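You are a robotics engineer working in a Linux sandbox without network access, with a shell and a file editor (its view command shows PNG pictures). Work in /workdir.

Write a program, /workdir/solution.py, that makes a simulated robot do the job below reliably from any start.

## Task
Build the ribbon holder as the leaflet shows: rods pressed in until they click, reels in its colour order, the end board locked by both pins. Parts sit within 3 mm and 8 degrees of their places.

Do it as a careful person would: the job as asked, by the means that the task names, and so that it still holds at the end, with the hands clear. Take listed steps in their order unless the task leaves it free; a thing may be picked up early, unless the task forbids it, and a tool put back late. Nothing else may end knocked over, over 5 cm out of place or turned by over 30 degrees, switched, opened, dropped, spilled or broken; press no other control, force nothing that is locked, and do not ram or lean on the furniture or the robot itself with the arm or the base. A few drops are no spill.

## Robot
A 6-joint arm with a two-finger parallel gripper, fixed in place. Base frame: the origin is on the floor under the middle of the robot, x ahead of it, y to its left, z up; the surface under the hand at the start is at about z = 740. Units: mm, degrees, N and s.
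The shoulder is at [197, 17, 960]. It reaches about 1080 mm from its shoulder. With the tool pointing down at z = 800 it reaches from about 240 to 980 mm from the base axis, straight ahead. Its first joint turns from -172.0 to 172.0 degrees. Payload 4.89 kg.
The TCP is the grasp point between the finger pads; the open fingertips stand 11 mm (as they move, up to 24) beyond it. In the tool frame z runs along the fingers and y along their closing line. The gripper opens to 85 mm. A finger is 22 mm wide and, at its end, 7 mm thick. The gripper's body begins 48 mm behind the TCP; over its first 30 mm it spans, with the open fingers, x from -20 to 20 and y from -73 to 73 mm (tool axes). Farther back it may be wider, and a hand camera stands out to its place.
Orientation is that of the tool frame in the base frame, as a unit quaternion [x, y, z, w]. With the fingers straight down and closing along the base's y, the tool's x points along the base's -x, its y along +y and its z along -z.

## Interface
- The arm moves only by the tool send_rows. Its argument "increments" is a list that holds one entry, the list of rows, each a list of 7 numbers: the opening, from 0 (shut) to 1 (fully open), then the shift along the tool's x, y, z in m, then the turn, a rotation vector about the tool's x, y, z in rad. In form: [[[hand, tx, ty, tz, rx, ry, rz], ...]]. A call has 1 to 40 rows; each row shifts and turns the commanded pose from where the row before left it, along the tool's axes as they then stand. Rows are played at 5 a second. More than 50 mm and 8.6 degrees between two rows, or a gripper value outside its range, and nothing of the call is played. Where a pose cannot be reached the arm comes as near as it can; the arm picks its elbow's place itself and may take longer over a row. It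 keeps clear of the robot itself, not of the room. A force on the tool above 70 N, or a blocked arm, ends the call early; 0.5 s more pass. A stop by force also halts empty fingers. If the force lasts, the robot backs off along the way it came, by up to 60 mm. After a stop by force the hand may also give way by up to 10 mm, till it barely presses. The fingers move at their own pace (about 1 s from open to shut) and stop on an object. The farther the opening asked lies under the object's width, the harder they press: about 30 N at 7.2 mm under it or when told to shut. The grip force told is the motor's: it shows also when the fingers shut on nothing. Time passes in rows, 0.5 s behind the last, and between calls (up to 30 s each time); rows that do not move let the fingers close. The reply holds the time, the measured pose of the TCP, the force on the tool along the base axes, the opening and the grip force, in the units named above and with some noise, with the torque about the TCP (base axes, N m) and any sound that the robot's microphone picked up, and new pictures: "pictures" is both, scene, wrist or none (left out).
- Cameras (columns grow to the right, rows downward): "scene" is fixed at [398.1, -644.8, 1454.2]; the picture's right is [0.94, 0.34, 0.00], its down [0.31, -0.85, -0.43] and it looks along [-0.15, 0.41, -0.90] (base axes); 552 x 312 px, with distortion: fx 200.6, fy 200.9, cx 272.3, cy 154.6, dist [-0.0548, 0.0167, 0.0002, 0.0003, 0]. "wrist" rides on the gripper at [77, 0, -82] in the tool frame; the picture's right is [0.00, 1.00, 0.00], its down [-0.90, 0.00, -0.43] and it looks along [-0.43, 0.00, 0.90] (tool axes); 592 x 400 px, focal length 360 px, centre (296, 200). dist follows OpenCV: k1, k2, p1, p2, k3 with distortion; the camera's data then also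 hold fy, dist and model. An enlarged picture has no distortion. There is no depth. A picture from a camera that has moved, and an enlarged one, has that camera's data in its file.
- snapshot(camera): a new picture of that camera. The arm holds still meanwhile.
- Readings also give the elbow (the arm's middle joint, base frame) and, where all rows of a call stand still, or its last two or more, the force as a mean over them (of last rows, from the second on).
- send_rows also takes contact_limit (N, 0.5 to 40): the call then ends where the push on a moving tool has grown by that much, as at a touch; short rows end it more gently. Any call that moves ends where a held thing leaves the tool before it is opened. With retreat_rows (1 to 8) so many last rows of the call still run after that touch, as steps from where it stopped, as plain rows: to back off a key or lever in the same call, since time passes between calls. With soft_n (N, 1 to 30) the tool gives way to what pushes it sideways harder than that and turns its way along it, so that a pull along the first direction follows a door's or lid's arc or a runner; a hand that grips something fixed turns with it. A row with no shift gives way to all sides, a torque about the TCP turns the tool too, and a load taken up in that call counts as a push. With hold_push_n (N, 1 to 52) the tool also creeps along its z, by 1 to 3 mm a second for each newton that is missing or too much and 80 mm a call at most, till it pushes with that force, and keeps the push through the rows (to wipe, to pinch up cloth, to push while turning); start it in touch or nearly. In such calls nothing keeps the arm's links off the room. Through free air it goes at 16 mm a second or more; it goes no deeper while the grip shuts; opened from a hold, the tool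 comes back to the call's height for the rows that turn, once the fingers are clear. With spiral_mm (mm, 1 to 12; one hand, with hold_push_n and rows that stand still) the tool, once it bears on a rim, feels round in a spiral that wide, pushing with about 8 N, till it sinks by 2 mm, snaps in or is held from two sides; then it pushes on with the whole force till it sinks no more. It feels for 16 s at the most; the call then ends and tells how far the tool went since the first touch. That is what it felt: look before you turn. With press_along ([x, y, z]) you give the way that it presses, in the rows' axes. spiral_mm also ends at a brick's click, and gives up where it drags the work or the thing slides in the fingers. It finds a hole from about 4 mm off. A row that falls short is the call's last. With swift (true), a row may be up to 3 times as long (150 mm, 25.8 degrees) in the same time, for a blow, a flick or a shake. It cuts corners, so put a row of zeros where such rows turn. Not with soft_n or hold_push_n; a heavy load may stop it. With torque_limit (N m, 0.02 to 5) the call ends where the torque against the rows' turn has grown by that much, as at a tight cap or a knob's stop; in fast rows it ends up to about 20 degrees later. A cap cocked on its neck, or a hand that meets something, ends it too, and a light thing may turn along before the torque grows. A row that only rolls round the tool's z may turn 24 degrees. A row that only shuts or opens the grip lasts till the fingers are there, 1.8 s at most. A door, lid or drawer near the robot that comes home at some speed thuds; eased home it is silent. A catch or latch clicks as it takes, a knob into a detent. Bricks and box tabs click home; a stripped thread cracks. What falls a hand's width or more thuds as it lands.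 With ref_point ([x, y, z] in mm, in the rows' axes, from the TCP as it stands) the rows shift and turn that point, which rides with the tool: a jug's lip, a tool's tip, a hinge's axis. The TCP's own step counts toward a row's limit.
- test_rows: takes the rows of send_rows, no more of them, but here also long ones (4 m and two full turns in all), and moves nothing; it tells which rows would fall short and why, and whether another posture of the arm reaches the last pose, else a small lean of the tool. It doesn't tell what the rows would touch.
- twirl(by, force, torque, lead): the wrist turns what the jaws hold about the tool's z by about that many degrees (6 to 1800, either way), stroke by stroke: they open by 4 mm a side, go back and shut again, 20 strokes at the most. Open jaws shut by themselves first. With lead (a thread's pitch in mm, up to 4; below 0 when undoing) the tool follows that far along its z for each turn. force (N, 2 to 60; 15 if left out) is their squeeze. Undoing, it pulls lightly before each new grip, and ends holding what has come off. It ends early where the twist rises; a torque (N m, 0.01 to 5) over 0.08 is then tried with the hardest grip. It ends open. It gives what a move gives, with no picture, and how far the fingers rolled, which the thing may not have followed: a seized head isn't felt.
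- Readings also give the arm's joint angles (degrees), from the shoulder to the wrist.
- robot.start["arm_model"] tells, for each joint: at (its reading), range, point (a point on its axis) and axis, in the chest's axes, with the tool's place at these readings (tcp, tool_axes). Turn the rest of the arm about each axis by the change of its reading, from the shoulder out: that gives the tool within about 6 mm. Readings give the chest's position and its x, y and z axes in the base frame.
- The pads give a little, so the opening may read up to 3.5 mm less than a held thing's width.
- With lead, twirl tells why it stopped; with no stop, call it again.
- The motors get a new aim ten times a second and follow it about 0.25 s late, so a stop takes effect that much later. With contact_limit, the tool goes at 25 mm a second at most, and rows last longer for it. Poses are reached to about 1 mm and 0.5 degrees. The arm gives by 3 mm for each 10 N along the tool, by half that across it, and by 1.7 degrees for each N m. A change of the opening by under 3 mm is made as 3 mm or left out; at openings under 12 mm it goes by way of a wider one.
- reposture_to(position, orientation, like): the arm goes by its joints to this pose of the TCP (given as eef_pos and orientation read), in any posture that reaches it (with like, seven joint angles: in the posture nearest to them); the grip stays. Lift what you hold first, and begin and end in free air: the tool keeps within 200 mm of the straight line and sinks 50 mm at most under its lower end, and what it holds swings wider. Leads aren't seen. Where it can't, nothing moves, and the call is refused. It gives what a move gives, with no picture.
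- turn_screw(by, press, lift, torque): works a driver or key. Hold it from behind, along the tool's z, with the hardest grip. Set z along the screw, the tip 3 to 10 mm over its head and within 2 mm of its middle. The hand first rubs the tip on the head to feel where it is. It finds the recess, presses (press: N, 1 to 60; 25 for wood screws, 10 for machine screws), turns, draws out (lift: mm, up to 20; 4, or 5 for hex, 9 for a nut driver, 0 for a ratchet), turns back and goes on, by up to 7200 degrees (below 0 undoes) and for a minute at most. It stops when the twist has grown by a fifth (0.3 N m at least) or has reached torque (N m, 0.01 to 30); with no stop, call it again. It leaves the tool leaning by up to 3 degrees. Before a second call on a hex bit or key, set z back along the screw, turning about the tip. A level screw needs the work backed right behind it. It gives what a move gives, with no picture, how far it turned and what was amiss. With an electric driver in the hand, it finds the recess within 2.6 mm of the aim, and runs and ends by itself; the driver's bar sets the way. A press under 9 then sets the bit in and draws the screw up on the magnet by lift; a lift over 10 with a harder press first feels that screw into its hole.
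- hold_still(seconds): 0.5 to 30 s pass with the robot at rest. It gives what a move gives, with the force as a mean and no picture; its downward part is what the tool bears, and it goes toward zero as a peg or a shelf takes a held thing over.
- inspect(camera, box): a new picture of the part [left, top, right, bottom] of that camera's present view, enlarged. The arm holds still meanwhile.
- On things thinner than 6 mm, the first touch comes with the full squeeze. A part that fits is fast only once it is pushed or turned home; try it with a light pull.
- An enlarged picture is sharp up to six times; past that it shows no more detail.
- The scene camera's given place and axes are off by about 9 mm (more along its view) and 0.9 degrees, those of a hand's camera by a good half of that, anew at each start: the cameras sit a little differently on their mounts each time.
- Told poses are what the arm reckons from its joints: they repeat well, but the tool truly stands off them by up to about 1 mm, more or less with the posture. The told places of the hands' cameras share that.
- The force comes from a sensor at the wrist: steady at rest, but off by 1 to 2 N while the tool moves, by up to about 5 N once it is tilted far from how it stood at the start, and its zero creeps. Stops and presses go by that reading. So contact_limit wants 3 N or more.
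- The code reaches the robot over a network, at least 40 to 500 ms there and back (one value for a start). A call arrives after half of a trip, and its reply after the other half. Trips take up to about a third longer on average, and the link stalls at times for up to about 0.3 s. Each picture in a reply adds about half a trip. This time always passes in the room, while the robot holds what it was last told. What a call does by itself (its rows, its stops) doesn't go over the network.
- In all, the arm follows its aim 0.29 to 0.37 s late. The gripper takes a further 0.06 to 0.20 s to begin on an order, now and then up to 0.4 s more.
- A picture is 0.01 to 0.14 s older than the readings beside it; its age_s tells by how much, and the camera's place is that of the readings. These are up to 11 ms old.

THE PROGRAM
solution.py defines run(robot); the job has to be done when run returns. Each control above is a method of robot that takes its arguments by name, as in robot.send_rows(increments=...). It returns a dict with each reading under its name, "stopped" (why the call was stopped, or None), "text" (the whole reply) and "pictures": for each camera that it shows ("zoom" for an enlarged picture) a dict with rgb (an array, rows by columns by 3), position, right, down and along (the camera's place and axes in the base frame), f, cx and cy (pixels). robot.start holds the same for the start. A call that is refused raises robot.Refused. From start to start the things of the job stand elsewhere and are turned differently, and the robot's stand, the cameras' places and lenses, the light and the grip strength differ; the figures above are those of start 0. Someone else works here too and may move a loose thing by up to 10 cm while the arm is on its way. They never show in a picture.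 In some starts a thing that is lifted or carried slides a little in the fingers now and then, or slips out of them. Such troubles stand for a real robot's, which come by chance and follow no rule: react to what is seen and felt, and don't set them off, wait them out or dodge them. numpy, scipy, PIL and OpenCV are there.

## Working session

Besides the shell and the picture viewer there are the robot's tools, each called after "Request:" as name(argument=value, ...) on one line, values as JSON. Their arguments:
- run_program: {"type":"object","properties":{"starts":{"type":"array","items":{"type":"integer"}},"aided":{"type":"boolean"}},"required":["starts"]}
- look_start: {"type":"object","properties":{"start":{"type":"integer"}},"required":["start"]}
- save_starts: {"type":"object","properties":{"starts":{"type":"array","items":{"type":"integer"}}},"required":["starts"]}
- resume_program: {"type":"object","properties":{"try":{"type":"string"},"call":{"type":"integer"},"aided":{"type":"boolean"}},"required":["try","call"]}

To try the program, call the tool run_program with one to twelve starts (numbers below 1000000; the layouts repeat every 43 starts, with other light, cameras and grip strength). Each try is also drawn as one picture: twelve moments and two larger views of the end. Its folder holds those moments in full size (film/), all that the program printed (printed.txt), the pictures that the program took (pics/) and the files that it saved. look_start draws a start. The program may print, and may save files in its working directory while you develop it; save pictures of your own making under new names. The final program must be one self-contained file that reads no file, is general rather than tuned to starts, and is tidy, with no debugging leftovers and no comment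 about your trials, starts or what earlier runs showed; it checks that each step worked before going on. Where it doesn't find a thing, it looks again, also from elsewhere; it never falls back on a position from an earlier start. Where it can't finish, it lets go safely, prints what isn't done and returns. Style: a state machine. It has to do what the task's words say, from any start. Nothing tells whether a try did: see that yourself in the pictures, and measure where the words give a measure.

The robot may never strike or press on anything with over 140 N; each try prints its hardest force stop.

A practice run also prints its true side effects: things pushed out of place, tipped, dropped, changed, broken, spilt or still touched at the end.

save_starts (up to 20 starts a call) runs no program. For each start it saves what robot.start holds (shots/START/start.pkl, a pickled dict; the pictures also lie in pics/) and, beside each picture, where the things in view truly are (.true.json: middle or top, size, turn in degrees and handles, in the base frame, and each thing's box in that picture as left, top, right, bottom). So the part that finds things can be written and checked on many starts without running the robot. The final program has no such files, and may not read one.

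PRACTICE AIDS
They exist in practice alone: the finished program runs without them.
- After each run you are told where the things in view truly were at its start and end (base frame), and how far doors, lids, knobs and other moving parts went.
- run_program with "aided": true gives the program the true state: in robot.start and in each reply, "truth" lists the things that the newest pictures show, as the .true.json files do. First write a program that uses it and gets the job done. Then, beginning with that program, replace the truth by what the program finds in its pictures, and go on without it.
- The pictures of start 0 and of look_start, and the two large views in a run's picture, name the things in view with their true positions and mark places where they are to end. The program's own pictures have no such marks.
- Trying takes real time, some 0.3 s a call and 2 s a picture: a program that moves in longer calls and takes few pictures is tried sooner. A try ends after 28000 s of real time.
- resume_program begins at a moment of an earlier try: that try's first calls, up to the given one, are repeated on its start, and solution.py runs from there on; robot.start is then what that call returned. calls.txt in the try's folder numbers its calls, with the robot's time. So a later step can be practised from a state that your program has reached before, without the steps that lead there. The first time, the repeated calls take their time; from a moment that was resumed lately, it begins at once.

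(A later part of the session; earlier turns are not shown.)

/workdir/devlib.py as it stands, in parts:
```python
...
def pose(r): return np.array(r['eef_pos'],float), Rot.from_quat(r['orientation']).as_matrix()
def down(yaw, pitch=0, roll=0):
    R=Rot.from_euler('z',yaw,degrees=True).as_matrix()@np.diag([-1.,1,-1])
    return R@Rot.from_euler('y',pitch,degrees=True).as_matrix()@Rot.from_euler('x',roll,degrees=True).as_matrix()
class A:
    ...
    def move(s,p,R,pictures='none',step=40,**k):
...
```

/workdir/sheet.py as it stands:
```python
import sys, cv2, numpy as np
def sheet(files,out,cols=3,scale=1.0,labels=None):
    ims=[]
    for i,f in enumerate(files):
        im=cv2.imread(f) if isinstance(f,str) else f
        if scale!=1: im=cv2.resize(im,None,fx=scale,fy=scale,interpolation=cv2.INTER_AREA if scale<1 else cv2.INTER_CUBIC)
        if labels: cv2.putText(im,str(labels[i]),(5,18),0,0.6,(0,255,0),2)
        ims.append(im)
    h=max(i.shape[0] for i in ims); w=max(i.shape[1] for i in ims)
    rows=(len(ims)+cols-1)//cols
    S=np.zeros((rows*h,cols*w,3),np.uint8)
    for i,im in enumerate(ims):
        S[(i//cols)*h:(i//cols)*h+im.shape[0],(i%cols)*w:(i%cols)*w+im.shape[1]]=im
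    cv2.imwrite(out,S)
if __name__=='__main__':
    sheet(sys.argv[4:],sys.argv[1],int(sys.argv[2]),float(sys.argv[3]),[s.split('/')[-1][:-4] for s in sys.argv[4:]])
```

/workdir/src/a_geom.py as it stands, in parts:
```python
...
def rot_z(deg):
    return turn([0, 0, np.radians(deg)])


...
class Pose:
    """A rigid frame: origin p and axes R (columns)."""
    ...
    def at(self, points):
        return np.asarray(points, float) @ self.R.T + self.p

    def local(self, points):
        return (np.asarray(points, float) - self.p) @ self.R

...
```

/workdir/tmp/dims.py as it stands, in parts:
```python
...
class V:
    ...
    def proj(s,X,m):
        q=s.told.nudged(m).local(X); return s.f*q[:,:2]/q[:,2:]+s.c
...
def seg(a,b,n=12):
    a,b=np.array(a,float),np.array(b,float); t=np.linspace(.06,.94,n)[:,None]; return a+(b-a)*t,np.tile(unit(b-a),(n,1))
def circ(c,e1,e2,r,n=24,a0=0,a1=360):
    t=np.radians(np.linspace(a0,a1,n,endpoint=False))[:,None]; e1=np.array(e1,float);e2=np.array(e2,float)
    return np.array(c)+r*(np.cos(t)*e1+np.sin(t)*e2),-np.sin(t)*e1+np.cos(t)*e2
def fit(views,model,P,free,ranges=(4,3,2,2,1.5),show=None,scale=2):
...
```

View /workdir/tmp/a.png

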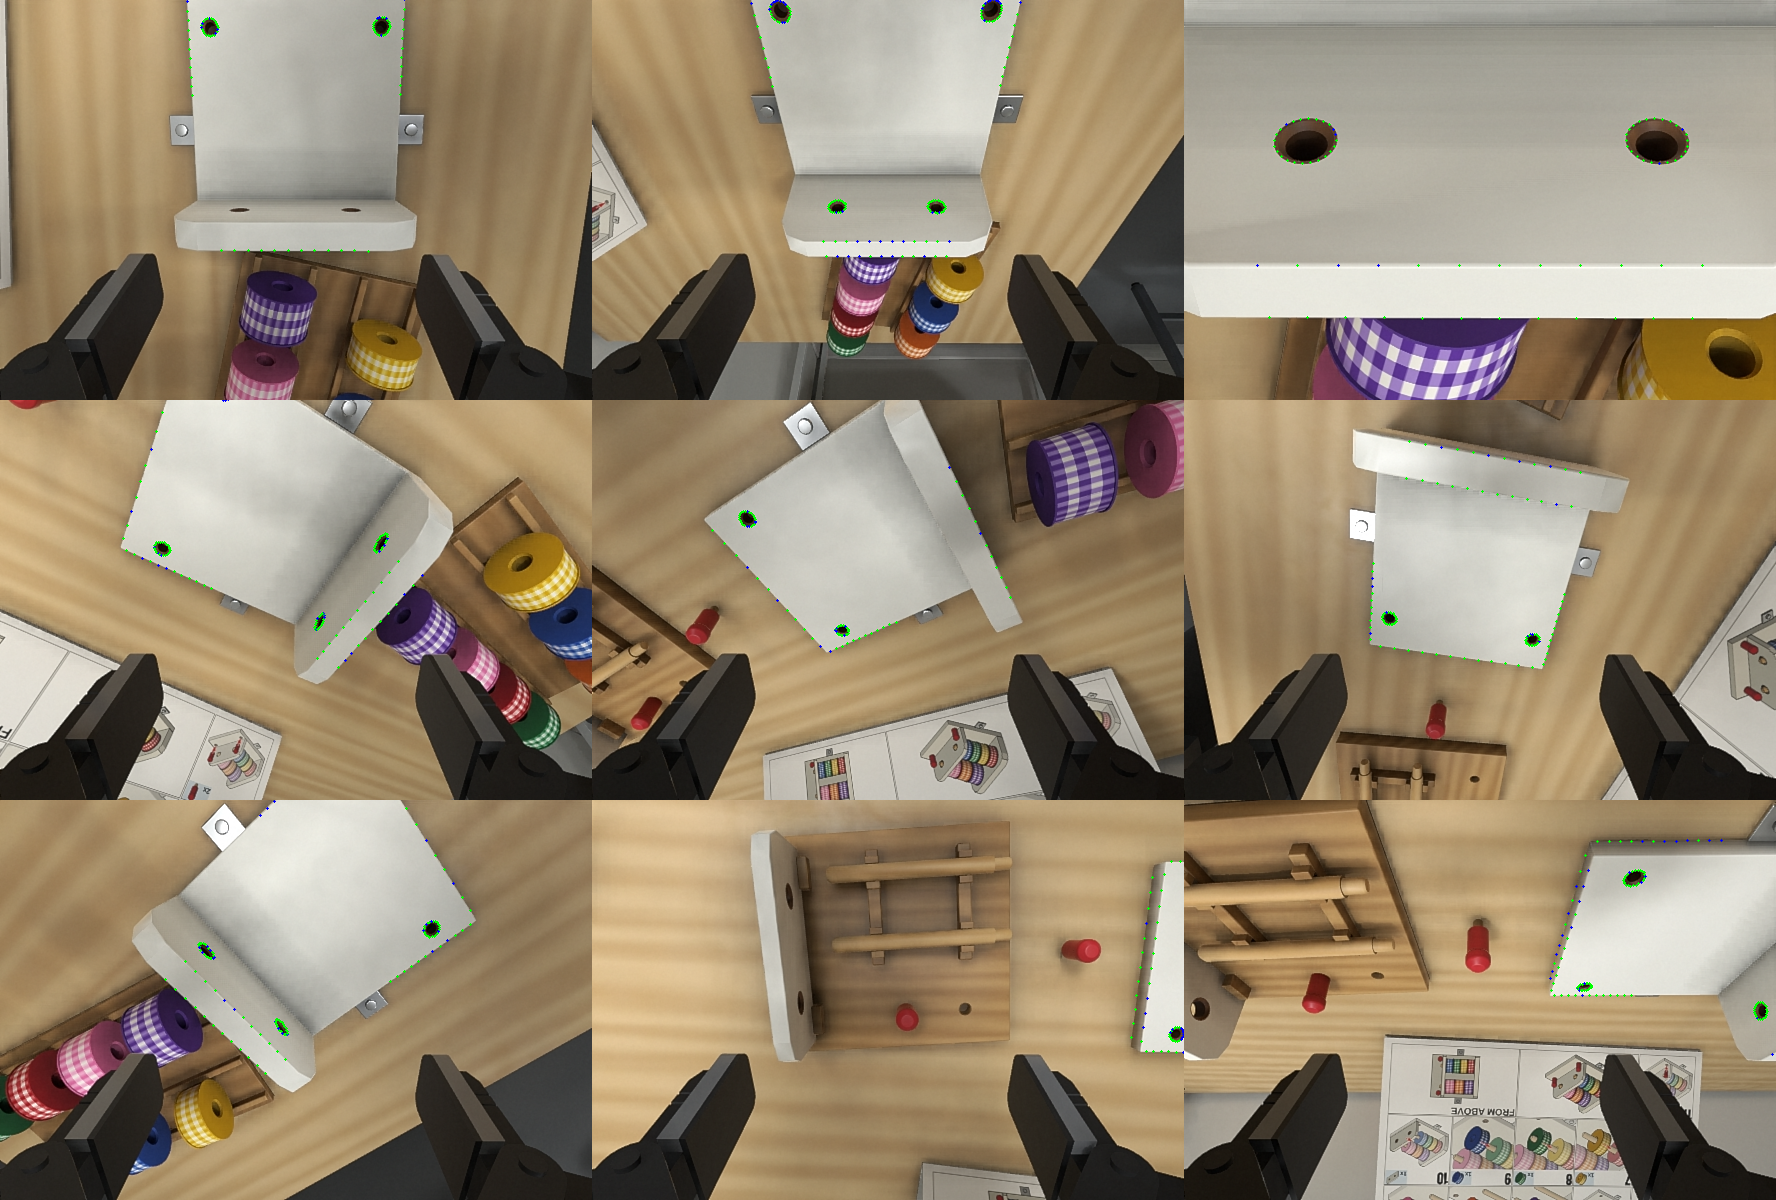

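```bash
cd /workdir; cat > tmp/dims2.py <<'E'
import sys; sys.path.insert(0,'tmp')
from dims import *
M={k:v for k,v in json.load(open('tmp/Q.json')).items() if k in('mx','my','mz','ma','mb','mc')}
def pack(F,parts):
    X,Tn,vis=[np.concatenate(a) for a in zip(*parts)]; return F.at(X),Tn@F.R.T,vis
def sil(e,r,a,b,n=12):
    d=np.hypot(e[1],e[2]); ph=np.arctan2(e[2],e[1]); out=[]
    for s in(-1,1):
        t=ph+s*np.arccos(r/d); out.append(seg([a,r*np.cos(t),r*np.sin(t)],[b,r*np.cos(t),r*np.sin(t)],n))
    return out
def board(Q,eye,name):
    F=Pose([Q['x'],Q['y'],Q['z']],rot_z(Q['yaw'])); e=F.local(eye); parts=[]
    def add(c,vis=True): parts.append((c[0],c[1],np.full(len(c[0]),vis)))
    for s in(-1,1):
        add(circ([6,s*Q['rv'],Q['rz']],[0,1,0],[0,0,1],Q['rr']),e[0]>60)
        add(seg([6,s*Q['W'],20],[6,s*Q['W'],50]),e[0]>60)
        add(seg([s*Q['T'],-50,72],[s*Q['T'],50,72]))
        add(seg([6,s*Q['W'],Q['z1']],[6,s*Q['y1'],Q['z2']],6),e[0]>60)
        add(seg([6,s*Q['y1'],Q['z2']],[6,s*Q['y2'],72],6),e[0]>60)
        add(seg([-6,s*Q['y1'],Q['z2']],[-6,s*Q['y2'],72],6),e[0]>60)
    add(seg([6,-40,0],[6,40,0]),e[0]>60)
    return pack(F,parts)
P=dict(M,x=416,y=3,z=755,yaw=94,W=78,T=6,rv=38,rz=38,rr=9,z1=52,y1=72.1,z2=66.1,y2=58)
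vs=[V(n) for n in '020_wrist 023_wrist 025_zoom'.split()]
fit(vs,board,P,['x','y','z','yaw'],(6,4,2))
fit(vs,board,P,[k for k in P if k not in M],(6,4,3,2,2),'tmp/a.png',1)
def rod(Q,eye,name):
    F=Pose([Q['x'],Q['y'],Q['z']],rot_z(Q['yaw'])); e=F.local(eye); parts=[]
    def add(c,vis=True): parts.append((c[0],c[1],np.full(len(c[0]),vis)))
    for c in sil(e,Q['r'],-66,55,30): add(c)
    for c in sil(e,Q['rt'],58,66,6): add(c)
    add(circ([Q['sh'],0,0],[0,1,0],[0,0,1],Q['r'],10,30,150),name=='021_zoom')
    add(circ([Q['e1'],0,0],[0,1,0],[0,0,1],3.3,10,30,150),name=='021_zoom')
    add(circ([Q['e0'],0,0],[0,1,0],[0,0,1],4,10,30,150),name=='022_zoom')
    return pack(F,parts)
P=dict(M,x=408,y=102,z=771,yaw=92,r=6,rt=4.5,sh=55.5,e1=68.5,e0=-68.5)
vs=[V(n) for n in '020_wrist 021_zoom 022_zoom 023_wrist 027_wrist'.split()]
fit(vs,rod,P,[k for k in P if k not in M and k!='y'],(4,3,2,2),'tmp/b.png',1)
# pin profile from the zoomed picture
v=V('029_zoom'); m=np.array([M['mx'],M['my'],M['mz'],*np.radians([M['ma'],M['mb'],M['mc']])])
im=cv2.resize(v.bgr,None,fx=2,fy=2,interpolation=cv2.INTER_CUBIC)
for r,z in[(3,0),(4,1),(4,10),(8,10),(8,32),(9,33),(9,39.5),(5,43)]:
    X=circ([415.7,227,740.3+z],[1,0,0],[0,1,0],r,50)[0]
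    for p in v.proj(X,m): cv2.circle(im,tuple(np.round((p+.5)*2-.5).astype(int).tolist()),1,(0,255,0),-1)
a=cv2.imread('tmp/a.png'); b=cv2.imread('tmp/b.png'); b[400:,1184:]=im[50:650,290:880][::1][:400+0,:].shape and cv2.resize(im[50:650,150:1038],(592,400))
cv2.imwrite('tmp/a.png',np.vstack([a,b]))
E
python3 tmp/dims2.py
```

```text
{'x': 415.12, 'y': 2.8, 'z': 754.57, 'yaw': 93.62} med 0.19216051482476024
{'x': 415.13, 'y': 2.91, 'z': 754.74, 'yaw': 93.63, 'W': 77.77, 'T': 5.81, 'rv': 38.16, 'rz': 37.86, 'rr': 8.94, 'z1': 52.74, 'y1': 72.08, 'z2': 66.06, 'y2': 57.85} med 0.14510645702931402
{'x': 406.82, 'z': 770.88, 'yaw': 93.58, 'r': 5.99, 'rt': 4.54, 'sh': 55.06, 'e1': 68.15, 'e0': -69.16} med 0.14698962005438845
```

View /workdir/tmp/a.png

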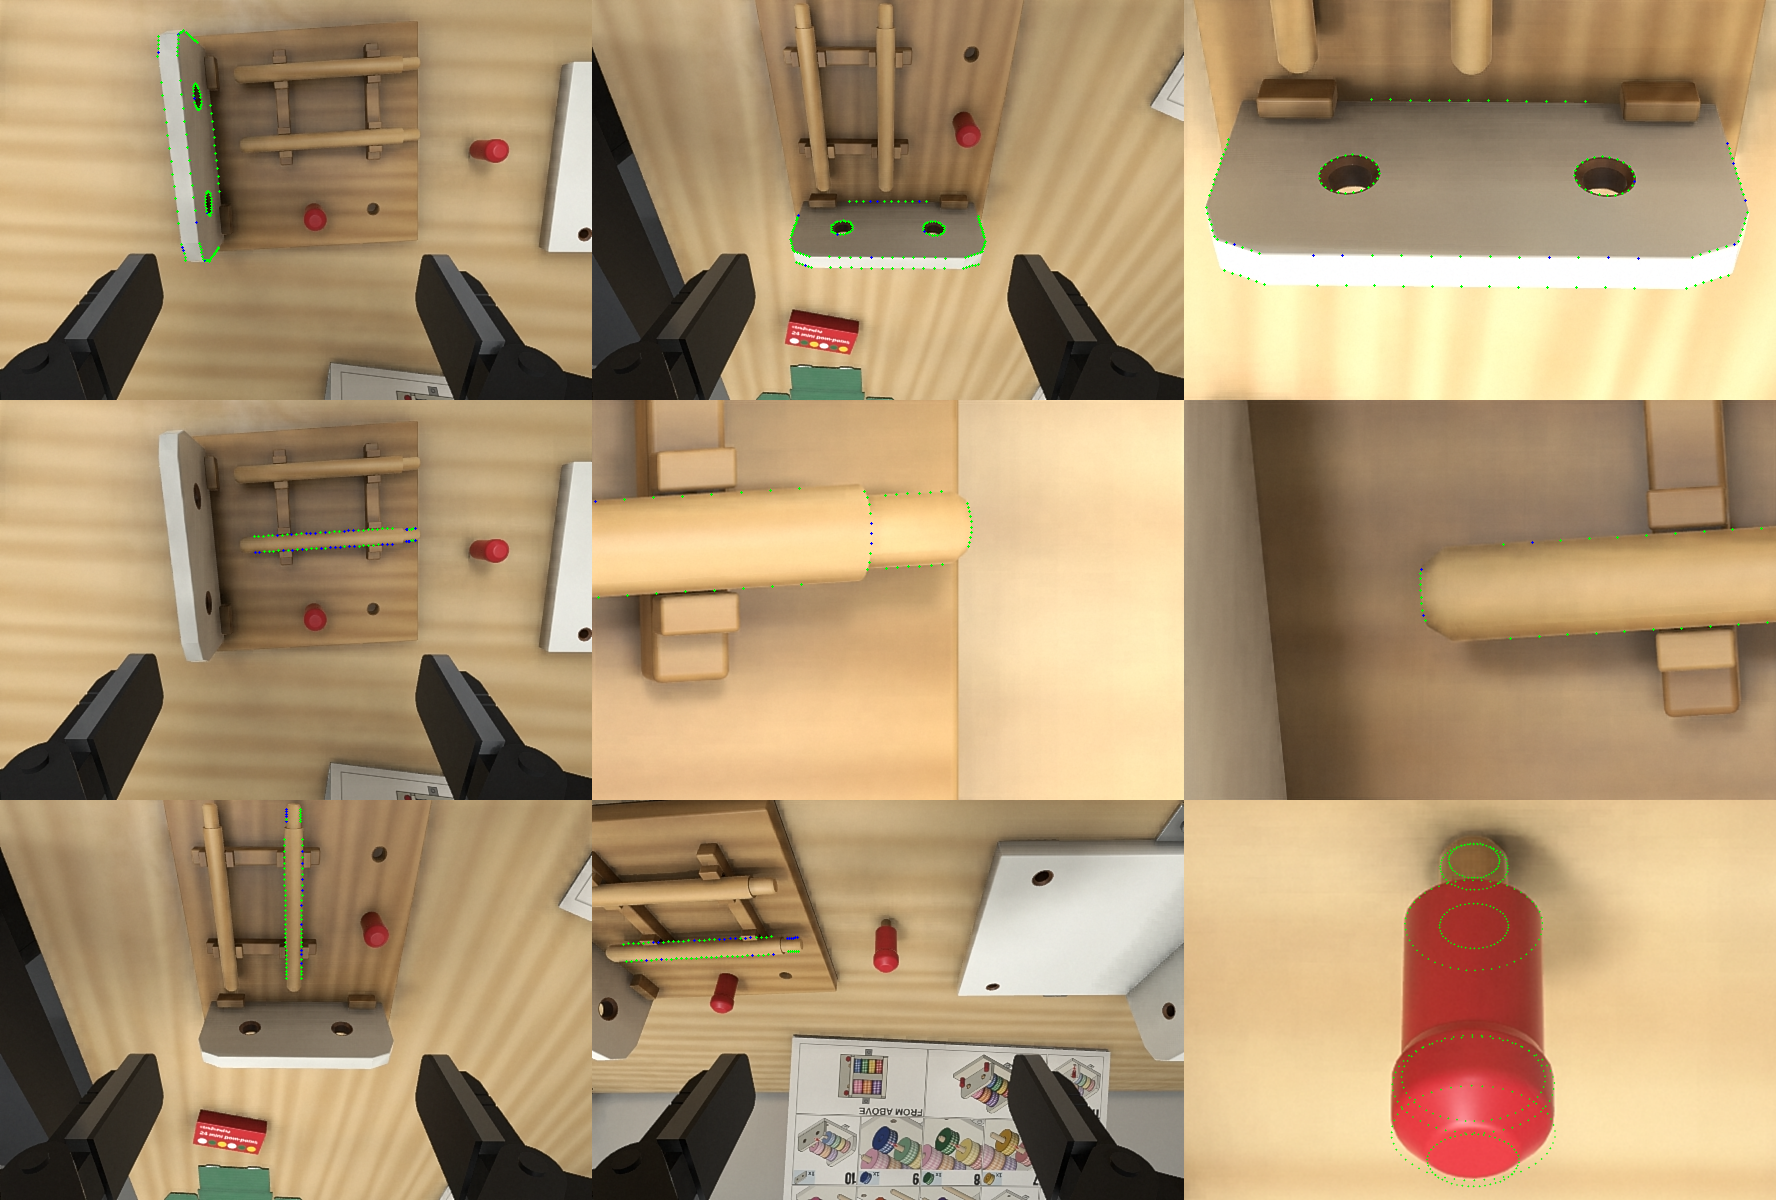

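```bash
cd /workdir; cat devlib.py > solution.py; cat >> solution.py <<'E'
def run(robot):
    a=A(robot)
    def rows(rs,**k):
        a.r=robot.send_rows(increments=[[[float(x) for x in r] for r in rs]],**k); return a.r
    def short(r): 
        t=[l for l in r['text'].split('\n') if not l.startswith(('joint','elbow','chest','truth','orientation'))]
        print('   ',' | '.join(t)[:600], r['stopped'])
    # leaflet
    a.move([600,270,900],down(-7,-40),'wrist')
    robot.inspect(camera='wrist',box=[150,30,450,230])
    a.move([450,200,950],down(45))
    a.move([408,115,850],down(93.6))
    for i in range(3): short(rows([[1,0,0,0,0,0,0]]))
    for i in range(4): short(rows([[1,.0003,0,0,0,0,0]]))
    for i in range(3): short(rows([[1,0,0,0,0,0,0.002]])); print(a.r['orientation'],a.r['joint angles'])
    a.hand=.4
    a.move([406.2,112,830],down(93.6))
    a.move([406.2,112,787],down(93.6),'wrist',step=10)
    a.hand=0
    short(rows([[0,0,0,0,0,0,0]],pictures='wrist'))
    a.move([406.2,112,850],down(93.6),'wrist')
    tip=102+68.5-112
    a.move([462.1,448.9-tip-15,850],down(90))
    a.move([462.1,448.9-tip-15,808],down(90),'wrist')
    a.move([462.1,448.9-tip-5,808],down(90),'wrist')
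    for i in range(3):
        short(rows([[0,-.002,0,0,0,0,0]]*10,contact_limit=5,pictures='wrist'))
        if a.r['stopped']: break
    for i in range(14):
        short(rows([[0,-.0015,0,0,0,0,0]]+[[0]*7]*2))
        if abs(a.r['ft_force'][1])>35: break
    print([t for t in a.r.get('truth',[]) if 'rod' in t['name']])
    a.hand=.4
    short(rows([[.4,0,0,0,0,0,0]],pictures='wrist'))
    p,R=pose(a.r)
    a.move(p+[0,0,100],R,'wrist')
    print([t for t in a.r.get('truth',[]) if 'rod' in t['name']])
E
```

```text
(no output)
```

Request:
run_program(starts=[7], aided=true)

```text
start 7: the program ran to its end; ended at 54 s after 38 calls; force stops 0; side effects: none; picture: runs/007_start7/film.png
truly, at the start (base frame, mm): locking pin middle [416.0, 227.0, 761.0], turned -9.0 degrees; locking pin middle [468.0, 91.0, 766.0], turned -86.0 degrees; end board middle [416.0, 3.0, 791.0], turned -86.0 degrees; red ribbon reel middle [465.0, 646.0, 776.0], turned 160.0 degrees; yellow ribbon reel middle [357.0, 566.0, 776.0], turned 160.0 degrees; green ribbon reel middle [478.0, 705.0, 776.0], turned 160.0 degrees; blue ribbon reel middle [373.0, 636.0, 776.0], turned 160.0 degrees; purple ribbon reel middle [439.0, 527.0, 776.0], turned 160.0 degrees; orange ribbon reel middle [388.0, 707.0, 776.0], turned 160.0 degrees; pink ribbon reel middle [452.0, 589.0, 776.0], turned 160.0 degrees; holder rod middle [356.0, 98.0, 771.0], turned 92.0 degrees; holder rod middle [408.0, 102.0, 771.0], turned 92.0 degrees; rod rest middle [411.0, 75.0, 755.0], turned -86.0 degrees; ribbon holder leaflet middle [738.0, 305.0, 873.0], turned -97.0 degrees
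truly, at the end (base frame, mm): locking pin middle [416.0, 227.0, 761.0], turned -9.0 degrees; locking pin middle [468.0, 91.0, 765.0], turned -86.0 degrees; end board middle [416.0, 3.0, 791.0], turned -86.0 degrees; red ribbon reel middle [465.0, 646.0, 776.0], turned 160.0 degrees; yellow ribbon reel middle [357.0, 566.0, 776.0], turned 160.0 degrees; green ribbon reel middle [478.0, 705.0, 776.0], turned 160.0 degrees; blue ribbon reel middle [373.0, 636.0, 776.0], turned 160.0 degrees; purple ribbon reel middle [439.0, 527.0, 776.0], turned 160.0 degrees; orange ribbon reel middle [388.0, 707.0, 776.0], turned 160.0 degrees; pink ribbon reel middle [452.0, 589.0, 776.0], turned 160.0 degrees; holder rod middle [356.0, 98.0, 771.0], turned 86.0 degrees; holder rod middle [463.0, 393.0, 792.0], turned 179.0 degrees; reel cradle middle [416.0, 627.0, 748.0], turned -103.0 degrees; ribbon holder leaflet middle [738.0, 305.0, 873.0], turned -97.0 degrees; rod rest middle [411.0, 75.0, 755.0], turned -86.0 degrees
9 | eef_pos: [462.7, 402.6, 807.6] | ft_force: [1.9, -9.4, 1.7] | mean force: [1.96, -9.19, 1.49] | wrist_torque: [0.0, -0.05, -0.11] | gripper_width: 11.5 | grip_force: 36.3 None
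    time_s: 43.3 | eef_pos: [462.7, 402.7, 807.8] | ft_force: [1.8, -12.6, 1.9] | mean force: [1.72, -12.55, 1.88] | wrist_torque: [-0.04, -0.04, -0.1] | gripper_width: 11.5 | grip_force: 35.7 None
    time_s: 44.6 | eef_pos: [463.1, 403.8, 807.5] | ft_force: [2.0, -15.4, 1.2] | mean force: [1.98, -15.23, 1.25] | wrist_torque: [-0.12, -0.05, -0.05] | gripper_width: 11.5 | grip_force: 35.7 | heard: snap None
    time_s: 46.0 | eef_pos: [463.2, 404.1, 807.4] | ft_force: [0.8, -18.4, 2.1] | mean force: [0.91, -18.37, 1.92] | wrist_torque: [-0.23, -0.01, -0.03] | gripper_width: 11.5 | grip_force: 35.8 None
    time_s: 47.3 | eef_pos: [462.9, 405.4, 807.0] | ft_force: [0.6, -18.8, 2.1] | mean force: [0.49, -18.87, 1.89] | wrist_torque: [-0.26, -0.01, -0.03] | gripper_width: 11.5 | grip_force: 35.7 None
    time_s: 48.7 | eef_pos: [462.9, 407.5, 807.1] | ft_force: [1.5, -18.7, 1.8] | mean force: [1.24, -18.94, 1.85] | wrist_torque: [-0.26, 0.08, -0.03] | gripper_width: 11.5 | grip_force: 35.8 None
    time_s: 50.0 | eef_pos: [462.9, 408.6, 806.8] | ft_force: [1.0, -18.5, 1.6] | mean force: [1.08, -18.74, 1.65] | wrist_torque: [-0.29, -0.01, -0.02] | gripper_width: 11.5 | grip_force: 36.0 None
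[{'name': 'holder rod', 'centre': [356.0, 98.0, 771.0], 'size': [12.0, 12.0, 137.0], 'yaw': 86.0, 'tilt': 90, 'foot_top_z': [765.0, 777.0]}, {'name': 'holder rod', 'centre': [463.0, 393.0, 792.0], 'size': [12.0, 12.0, 137.0], 'yaw': 178.0, 'tilt': 90, 'foot_top_z': [786.0, 798.0]}, {'name': 'rod rest', 'centre': [411.0, 75.0, 755.0], 'size': [200.0, 176.0, 31.0], 'yaw': -86.0, 'tilt': 0, 'foot_top_z': [740.0, 771.0]}]
    time_s: 51.8 | eef_pos: [462.9, 408.5, 806.8] | ft_force: [0.0, 0.0, 0.2] | mean force: [0.17, -0.38, 0.12] | wrist_torque: [0.0, 0.02, 0.0] | gripper_width: 34.4 | grip_force: 0.2 None
[462.9 408.5 906.8] [462.0, 412.7, 907.3] None 53.6 0.99 [0.0, -0.1, -0.2] 34.4
[{'name': 'holder rod', 'centre': [356.0, 98.0, 771.0], 'size': [12.0, 12.0, 137.0], 'yaw': 86.0, 'tilt': 90, 'foot_top_z': [765.0, 777.0]}, {'name': 'holder rod', 'centre': [463.0, 393.0, 792.0], 'size': [12.0, 12.0, 137.0], 'yaw': 179.0, 'tilt': 90, 'foot_top_z': [786.0, 798.0]}, {'name': 'rod rest', 'centre': [411.0, 75.0, 755.0], 'size': [200.0, 176.0, 31.0], 'yaw': -86.0, 'tilt': 0, 'foot_top_z': [740.0, 771.0]}]
```

```bash
cd /workdir; cut -c1-230 runs/007_start7/printed.txt | head -32; cat runs/007_start7/calls.txt | tr '\n' ';'; python3 sheet.py tmp/a.png 3 1 $(ls runs/007_start7/pics/*.png | grep -v scene | sed -n '3,14p')
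```

```text
[600 270 900] [600.1, 270.2, 899.7] None 2.3 0.22 [-0.9, 0.3, 1.1] 85.2
[450 200 950] [449.6, 200.5, 950.6] None 5.1 0.27 [0.2, -0.2, 0.3] 85.2
[408 115 850] [407.9, 115.0, 849.9] None 7.2 0.46 [0.3, -0.2, 0.5] 85.2
    time_s: 8.2 | eef_pos: [407.7, 115.1, 849.8] | ft_force: [0.5, 0.0, 0.3] | mean force: [0.36, -0.03, 0.45] | wrist_torque: [0.0, 0.08, 0.0] | gripper_width: 85.2 | grip_force: 0.1 None
    time_s: 9.2 | eef_pos: [407.7, 115.1, 849.8] | ft_force: [0.4, 0.0, 0.6] | mean force: [0.34, -0.05, 0.47] | wrist_torque: [0.0, 0.06, 0.01] | gripper_width: 85.2 | grip_force: 0.1 None
    time_s: 10.1 | eef_pos: [407.7, 115.1, 849.8] | ft_force: [0.3, -0.1, 0.5] | mean force: [0.34, -0.02, 0.44] | wrist_torque: [0.02, 0.05, 0.0] | gripper_width: 85.2 | grip_force: 0.2 None
    time_s: 11.1 | eef_pos: [407.7, 115.0, 849.8] | ft_force: [0.4, 0.0, 0.5] | wrist_torque: [0.0, 0.07, 0.01] | gripper_width: 85.2 | grip_force: 0.0 None
    time_s: 12.0 | eef_pos: [407.4, 114.5, 849.9] | ft_force: [0.5, 0.0, 0.3] | wrist_torque: [0.0, 0.08, 0.02] | gripper_width: 85.2 | grip_force: 0.0 None
    time_s: 13.0 | eef_pos: [407.4, 114.5, 849.9] | ft_force: [0.3, 0.2, 0.2] | wrist_torque: [-0.02, 0.06, 0.02] | gripper_width: 85.2 | grip_force: 0.1 None
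    time_s: 13.9 | eef_pos: [407.4, 114.5, 849.9] | ft_force: [0.4, 0.1, 0.2] | wrist_torque: [-0.01, 0.06, 0.02] | gripper_width: 85.2 | grip_force: 0.1 None
    time_s: 14.9 | eef_pos: [407.4, 114.5, 849.9] | ft_force: [0.5, -0.1, 0.0] | wrist_torque: [0.01, 0.1, 0.02] | gripper_width: 85.2 | grip_force: 0.0 None
[0.727, -0.687, -0.002, 0.002] [-3.3, -2.6, 0.0, 140.8, 137.8, 90.0, -96.6]
    time_s: 15.8 | eef_pos: [407.4, 114.5, 849.9] | ft_force: [0.6, 0.1, 0.2] | wrist_torque: [-0.02, 0.09, 0.01] | gripper_width: 85.2 | grip_force: 0.0 None
[0.727, -0.687, -0.002, 0.002] [-3.3, -2.6, 0.0, 140.8, 137.8, 90.0, -96.6]
    time_s: 16.8 | eef_pos: [407.4, 114.5, 849.9] | ft_force: [0.5, 0.0, 0.3] | wrist_torque: [0.0, 0.08, 0.01] | gripper_width: 85.2 | grip_force: 0.0 None
[0.727, -0.687, -0.002, 0.002] [-3.3, -2.6, 0.0, 140.8, 137.8, 90.0, -96.6]
[406.2 112.  830. ] [406.8, 111.4, 830.1] None 18.4 0.32 [0.5, -0.3, 0.5] 34.0
[406.2 112.  787. ] [406.3, 111.4, 786.5] None 20.5 0.29 [0.4, -0.2, 1.0] 33.6
    time_s: 22.1 | eef_pos: [406.4, 111.4, 786.6] | ft_force: [0.7, 0.0, 0.8] | mean force: [0.56, -0.17, 0.81] | wrist_torque: [-0.01, 0.07, 0.0] | gripper_width: 11.5 | grip_force: 36.7 None
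[406.2 112.  850. ] [406.4, 112.5, 850.6] None 23.7 0.13 [0.3, -0.2, -0.1] 11.5
[462.1 375.4 850. ] [461.4, 375.8, 849.5] None 26.1 0.26 [0.6, -0.1, 0.3] 11.5
[462.1 375.4 808. ] [462.4, 375.2, 808.9] None 27.6 0.5 [0.4, 0.0, 0.5] 11.5
[462.1 385.4 808. ] [462.1, 385.0, 807.8] None 29.1 0.49 [0.4, -0.2, 0.2] 11.5
    time_s: 31.1 | eef_pos: [462.7, 393.6, 807.2] | ft_force: [0.5, 0.2, 0.3] | wrist_torque: [0.0, 0.03, -0.01] | gripper_width: 11.5 | grip_force: 36.0 | stopped in row 7: the force on the tool changed by as much as was asked; t
    time_s: 32.5 | eef_pos: [462.5, 394.4, 807.1] | ft_force: [2.5, -1.2, 0.3] | mean force: [2.27, -1.04, 0.07] | wrist_torque: [0.0, -0.01, -0.12] | gripper_width: 11.5 | grip_force: 35.8 None
    time_s: 33.8 | eef_pos: [462.7, 396.6, 807.4] | ft_force: [0.4, -0.2, -0.1] | mean force: [0.59, -0.39, 0.01] | wrist_torque: [0.05, -0.02, -0.03] | gripper_width: 11.5 | grip_force: 35.5 None
    time_s: 35.2 | eef_pos: [462.8, 398.2, 807.4] | ft_force: [0.6, -0.8, 0.3] | mean force: [1.36, -1.07, 0.14] | wrist_torque: [0.11, -0.01, -0.03] | gripper_width: 11.5 | grip_force: 36.0 None
    time_s: 36.5 | eef_pos: [462.5, 399.0, 807.4] | ft_force: [2.6, -1.8, 0.2] | mean force: [2.65, -1.5, 0.32] | wrist_torque: [0.08, -0.03, -0.12] | gripper_width: 11.5 | grip_force: 35.8 None
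    time_s: 37.9 | eef_pos: [462.8, 400.7, 807.2] | ft_force: [0.8, -0.2, 0.0] | mean force: [1.05, -0.41, 0.12] | wrist_torque: [0.0, 0.04, -0.03] | gripper_width: 11.5 | grip_force: 36.3 None
    time_s: 39.2 | eef_pos: [462.8, 402.4, 807.4] | ft_force: [1.1, -0.9, 0.2] | mean force: [1.95, -1.41, 0.21] | wrist_torque: [0.07, -0.02, -0.06] | gripper_width: 11.5 | grip_force: 35.7 None
    time_s: 40.6 | eef_pos: [462.7, 402.4, 807.5] | ft_force: [2.4, -3.7, 0.5] | mean force: [2.36, -3.58, 0.53] | wrist_torque: [0.03, -0.04, -0.13] | gripper_width: 11.5 | grip_force: 35.8 None
    time_s: 41.9 | eef_pos: [462.7, 402.6, 807.6] | ft_force: [1.9, -9.4, 1.7] | mean force: [1.96, -9.19, 1.49] | wrist_torque: [0.0, -0.05, -0.11] | gripper_width: 11.5 | grip_force: 36.3 None
1 2.3 s send_rows;2 2.5 s inspect;3 5.1 s send_rows;4 7.2 s send_rows;5 8.2 s send_rows;6 9.2 s send_rows;7 10.1 s send_rows;8 11.1 s send_rows;9 12.0 s send_rows;10 13.0 s send_rows;11 13.9 s send_rows;12 14.9 s send_rows;13 15.8 s send_rows;14 16.8 s send_rows;15 18.4 s send_rows;16 20.5 s send_rows;17 22.1 s send_rows;18 23.7 s send_rows;19 26.1 s send_rows;20 27.6 s send_rows;21 29.1 s send_rows;22 31.1 s send_rows;23 32.5 s send_rows;24 33.8 s send_rows;25 35.2 s send_rows;26 36.5 s send_rows;27 37.9 s send_rows;28 39.2 s send_rows;29 40.6 s send_rows;30 41.9 s send_rows;31 43.3 s send_rows;32 44.6 s send_rows;33 46.0 s send_rows;34 47.3 s send_rows;35 48.7 s send_rows;36 50.0 s send_rows;37 51.8 s send_rows;38 53.6 s send_rows;
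```

View /workdir/tmp/a.png

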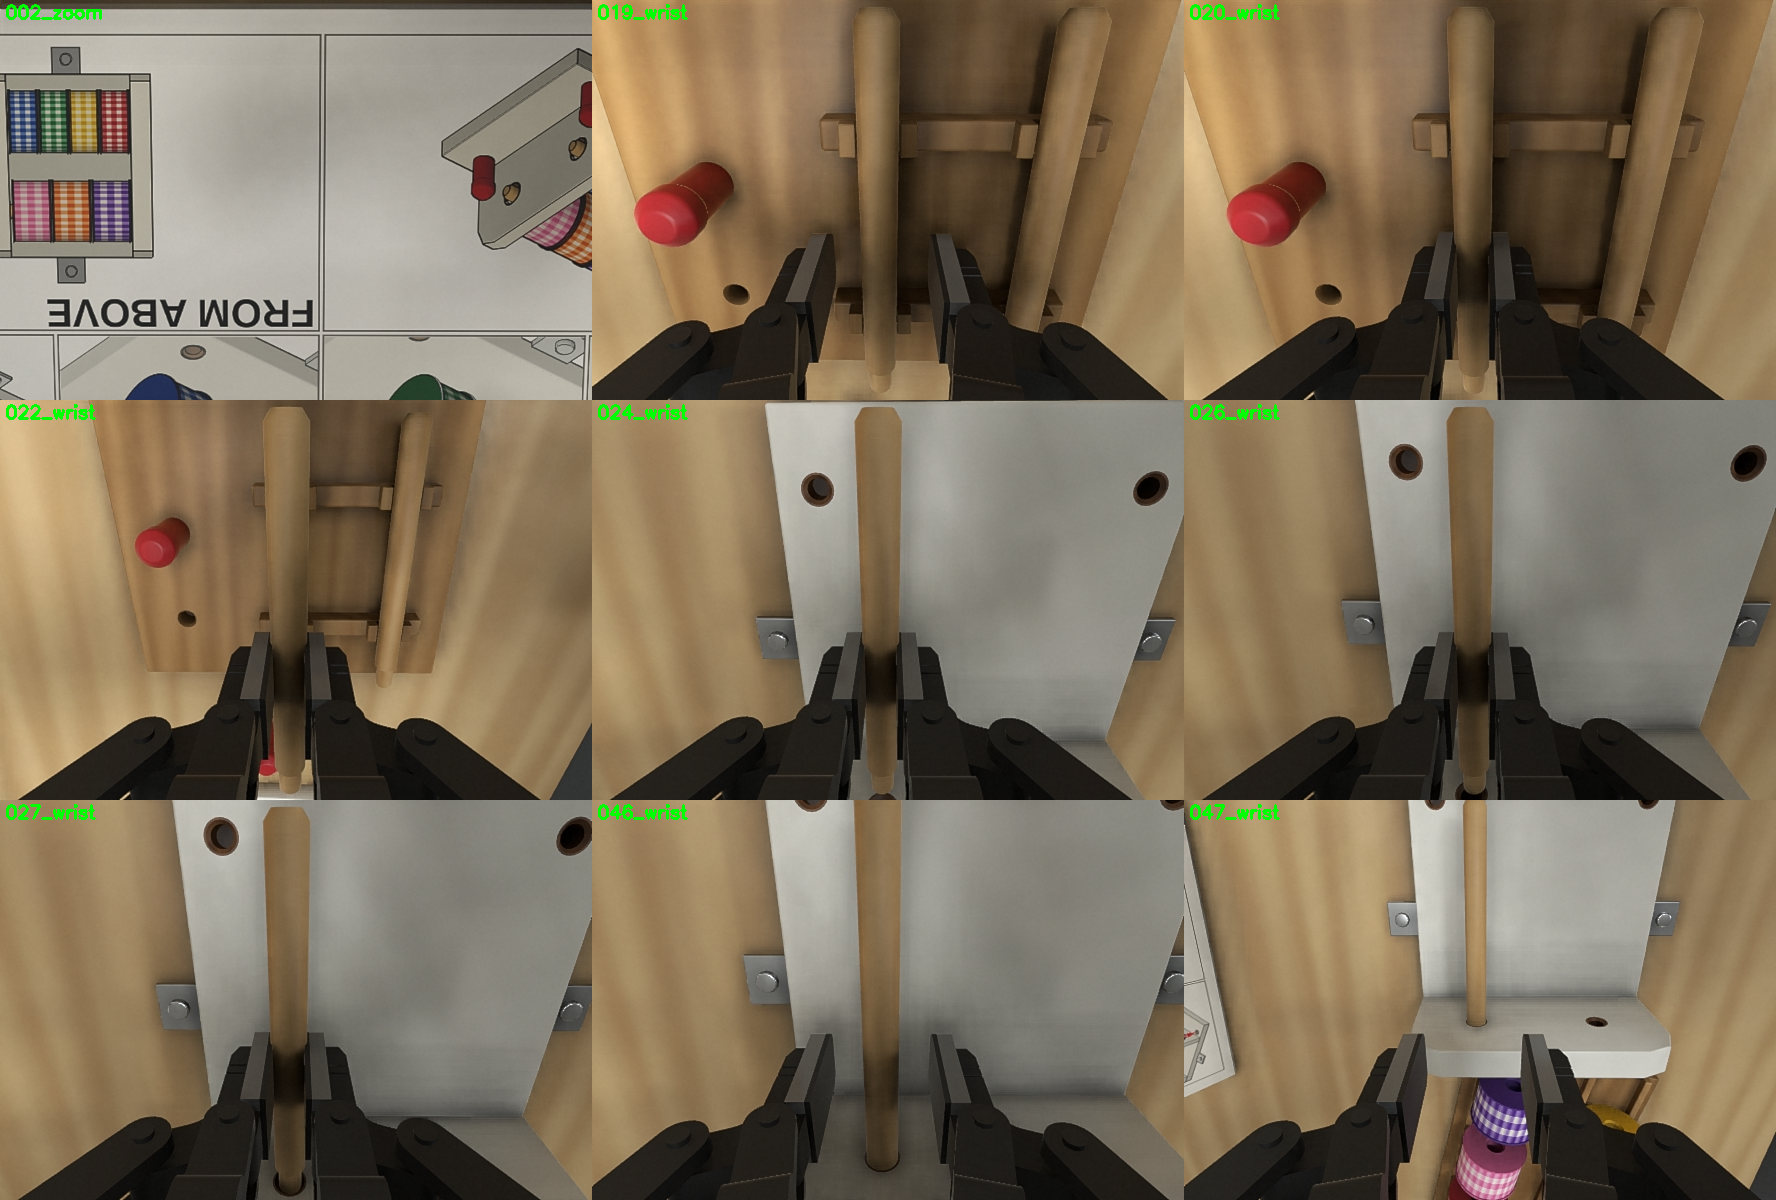

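```bash
cd /workdir; cat shots/7/pics/000_scene.json; cat devlib.py > solution.py; cat >> solution.py <<'E'
def run(robot):
    a=A(robot)
    a.move([610,200,880],down(-7,-40),'wrist')
    robot.inspect(camera='wrist',box=[180,20,420,190])
    a.move([450,200,1000],down(45))
    c=robot.start['pictures']['scene']
    P=np.array([300,520,1080.])
    def zoom(half=130):
        d=P+[0,0,55]-c['position']; z=d@c['along']; u=c['cx']+c['f']*(d@c['right'])/z; v=c['cy']+c['f']*(d@c['down'])/z; h=half*c['f']/z
        robot.inspect(camera='scene',box=[int(max(0,u-h*1.5)),int(max(0,v-h)),int(min(552,u+h*1.5)),int(min(312,v+h))])
        pickle.dump(a.r,open(f'g{a.n}.pkl','wb')); a.n+=1
    d=P-c['position']; az=np.degrees(np.arctan2(d[1],d[0])); print(az,d)
    for hand in (1,54/85,12/85):
        a.hand=hand
        a.move(P,down(az,-20)); a.move(P,down(az,-20)); zoom()
    a.move(P,down(az+90,0,20)); zoom()
    a.move(P,down(az+90,0,-20)); zoom()
    a.move(P,down(az+180,20)); zoom()
E
python3 - <<'E'
import json,numpy as np
for s in range(43):
    T={}
    for c in ('scene','wrist'):
        for t in json.load(open(f'/workdir/shots/{s}/pics/000_{c}.true.json'))['things']: T[t['name'],tuple(t['centre'])]=t
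    r=[np.hypot(t['centre'][0]-60,t['centre'][1]) for k,t in T.items() if 'leaflet' not in k[0] and 'pom' not in k[0]]
    print(s,round(min(r)),round(max(r)),end=' | ')
E
```

```text
{"position": [227.5, 499.4, 1295.4], "right": [-0.0866, -0.9962, 0.0], "down": [-0.8066, 0.0701, -0.5869], "along": [0.5847, -0.0508, -0.8097], "f": 237.0, "cx": 272.3, "cy": 154.6, "fy": 237.4, "dist": [-0.0548, 0.0167, 0.0002, 0.0003, 0], "model": "radial", "age_s": 0.055}0 455 899 | 1 352 866 | 2 509 987 | 3 396 916 | 4 301 846 | 5 366 984 | 6 459 709 | 7 312 820 | 8 489 765 | 9 302 862 | 10 469 966 | 11 330 947 | 12 316 808 | 13 354 821 | 14 489 792 | 15 545 863 | 16 368 874 | 17 339 864 | 18 475 972 | 19 437 858 | 20 363 920 | 21 551 949 | 22 317 896 | 23 450 900 | 24 279 945 | 25 358 845 | 26 345 928 | 27 412 857 | 28 400 1010 | 29 271 856 | 30 389 852 | 31 363 925 | 32 505 858 | 33 426 851 | 34 460 946 | 35 550 973 | 36 456 811 | 37 327 988 | 38 320 975 | 39 463 831 | 40 345 930 | 41 399 939 | 42 371 927 | 
```

Request:
run_program(starts=[7])

```text
start 7: the program ran to its end; ended at 23 s after 18 calls; force stops 0; side effects: none; picture: runs/008_start7/film.png
truly, at the start (base frame, mm): locking pin middle [416.0, 227.0, 761.0], turned -9.0 degrees; locking pin middle [468.0, 91.0, 766.0], turned -86.0 degrees; end board middle [416.0, 3.0, 791.0], turned -86.0 degrees; red ribbon reel middle [465.0, 646.0, 776.0], turned 160.0 degrees; yellow ribbon reel middle [357.0, 566.0, 776.0], turned 160.0 degrees; green ribbon reel middle [478.0, 705.0, 776.0], turned 160.0 degrees; blue ribbon reel middle [373.0, 636.0, 776.0], turned 160.0 degrees; purple ribbon reel middle [439.0, 527.0, 776.0], turned 160.0 degrees; orange ribbon reel middle [388.0,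 707.0, 776.0], turned 160.0 degrees; pink ribbon reel middle [452.0, 589.0, 776.0], turned 160.0 degrees; holder rod middle [356.0, 98.0, 771.0], turned 92.0 degrees; holder rod middle [408.0, 102.0, 771.0], turned 92.0 degrees; rod rest middle [411.0, 75.0, 755.0], turned -86.0 degrees; ribbon holder leaflet middle [738.0, 305.0, 873.0], turned -97.0 degrees
truly, at the end (base frame, mm): locking pin middle [416.0, 227.0, 761.0], turned -9.0 degrees; red ribbon reel middle [465.0, 646.0, 776.0], turned 160.0 degrees; yellow ribbon reel middle [357.0, 566.0, 776.0], turned 160.0 degrees; green ribbon reel middle [478.0, 705.0, 776.0], turned 160.0 degrees; blue ribbon reel middle [373.0, 636.0, 776.0], turned 160.0 degrees; purple ribbon reel middle [439.0, 527.0, 776.0], turned 160.0 degrees; orange ribbon reel middle [388.0, 707.0, 776.0], turned 160.0 degrees; pink ribbon reel middle [452.0, 589.0, 776.0], turned 160.0 degrees; reel cradle middle [416.0, 627.0, 748.0], turned -103.0 degrees
[610 200 880] [609.7, 200.2, 880.2] None 2.3 0.2 [-0.8, 0.3, 0.9] 85.2
[ 450  200 1000] [449.7, 199.8, 1000.5] None 5.1 0.55 [0.2, -0.4, 0.0] 85.2
15.861859193921596 [  72.5   20.6 -215.4]
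[ 300.  520. 1080.] [302.1, 520.8, 1079.2] None 7.8 0.65 [0.4, -0.8, 0.5] 85.2
[ 300.  520. 1080.] [300.4, 520.6, 1079.1] None 8.8 0.37 [0.2, -0.6, 1.0] 85.2
[ 300.  520. 1080.] [300.4, 520.0, 1080.3] None 10.5 0.26 [0.0, -0.9, 0.6] 54.4
[ 300.  520. 1080.] [300.4, 520.0, 1080.3] None 11.5 0.26 [-0.3, -0.7, 0.6] 54.4
[ 300.  520. 1080.] [299.6, 519.7, 1080.4] None 13.2 0.42 [0.2, -0.6, 0.9] 12.0
[ 300.  520. 1080.] [299.4, 519.7, 1079.1] None 14.2 0.61 [0.7, -0.4, 0.9] 12.0
[ 300.  520. 1080.] [300.1, 520.3, 1081.1] None 17.6 0.59 [0.4, -0.7, 0.4] 12.0
[ 300.  520. 1080.] [299.9, 519.4, 1079.8] None 19.6 0.26 [0.5, 0.3, -0.1] 12.0
[ 300.  520. 1080.] [300.2, 519.8, 1080.2] None 23.1 0.34 [-0.1, -0.4, 1.2] 12.0
```

```bash
cd /workdir; python3 sheet.py tmp/a.png 3 1 $(ls runs/008_start7/pics/*zoom.png) runs/008_start7/pics/001_wrist.png
```

```text
(no output)
```

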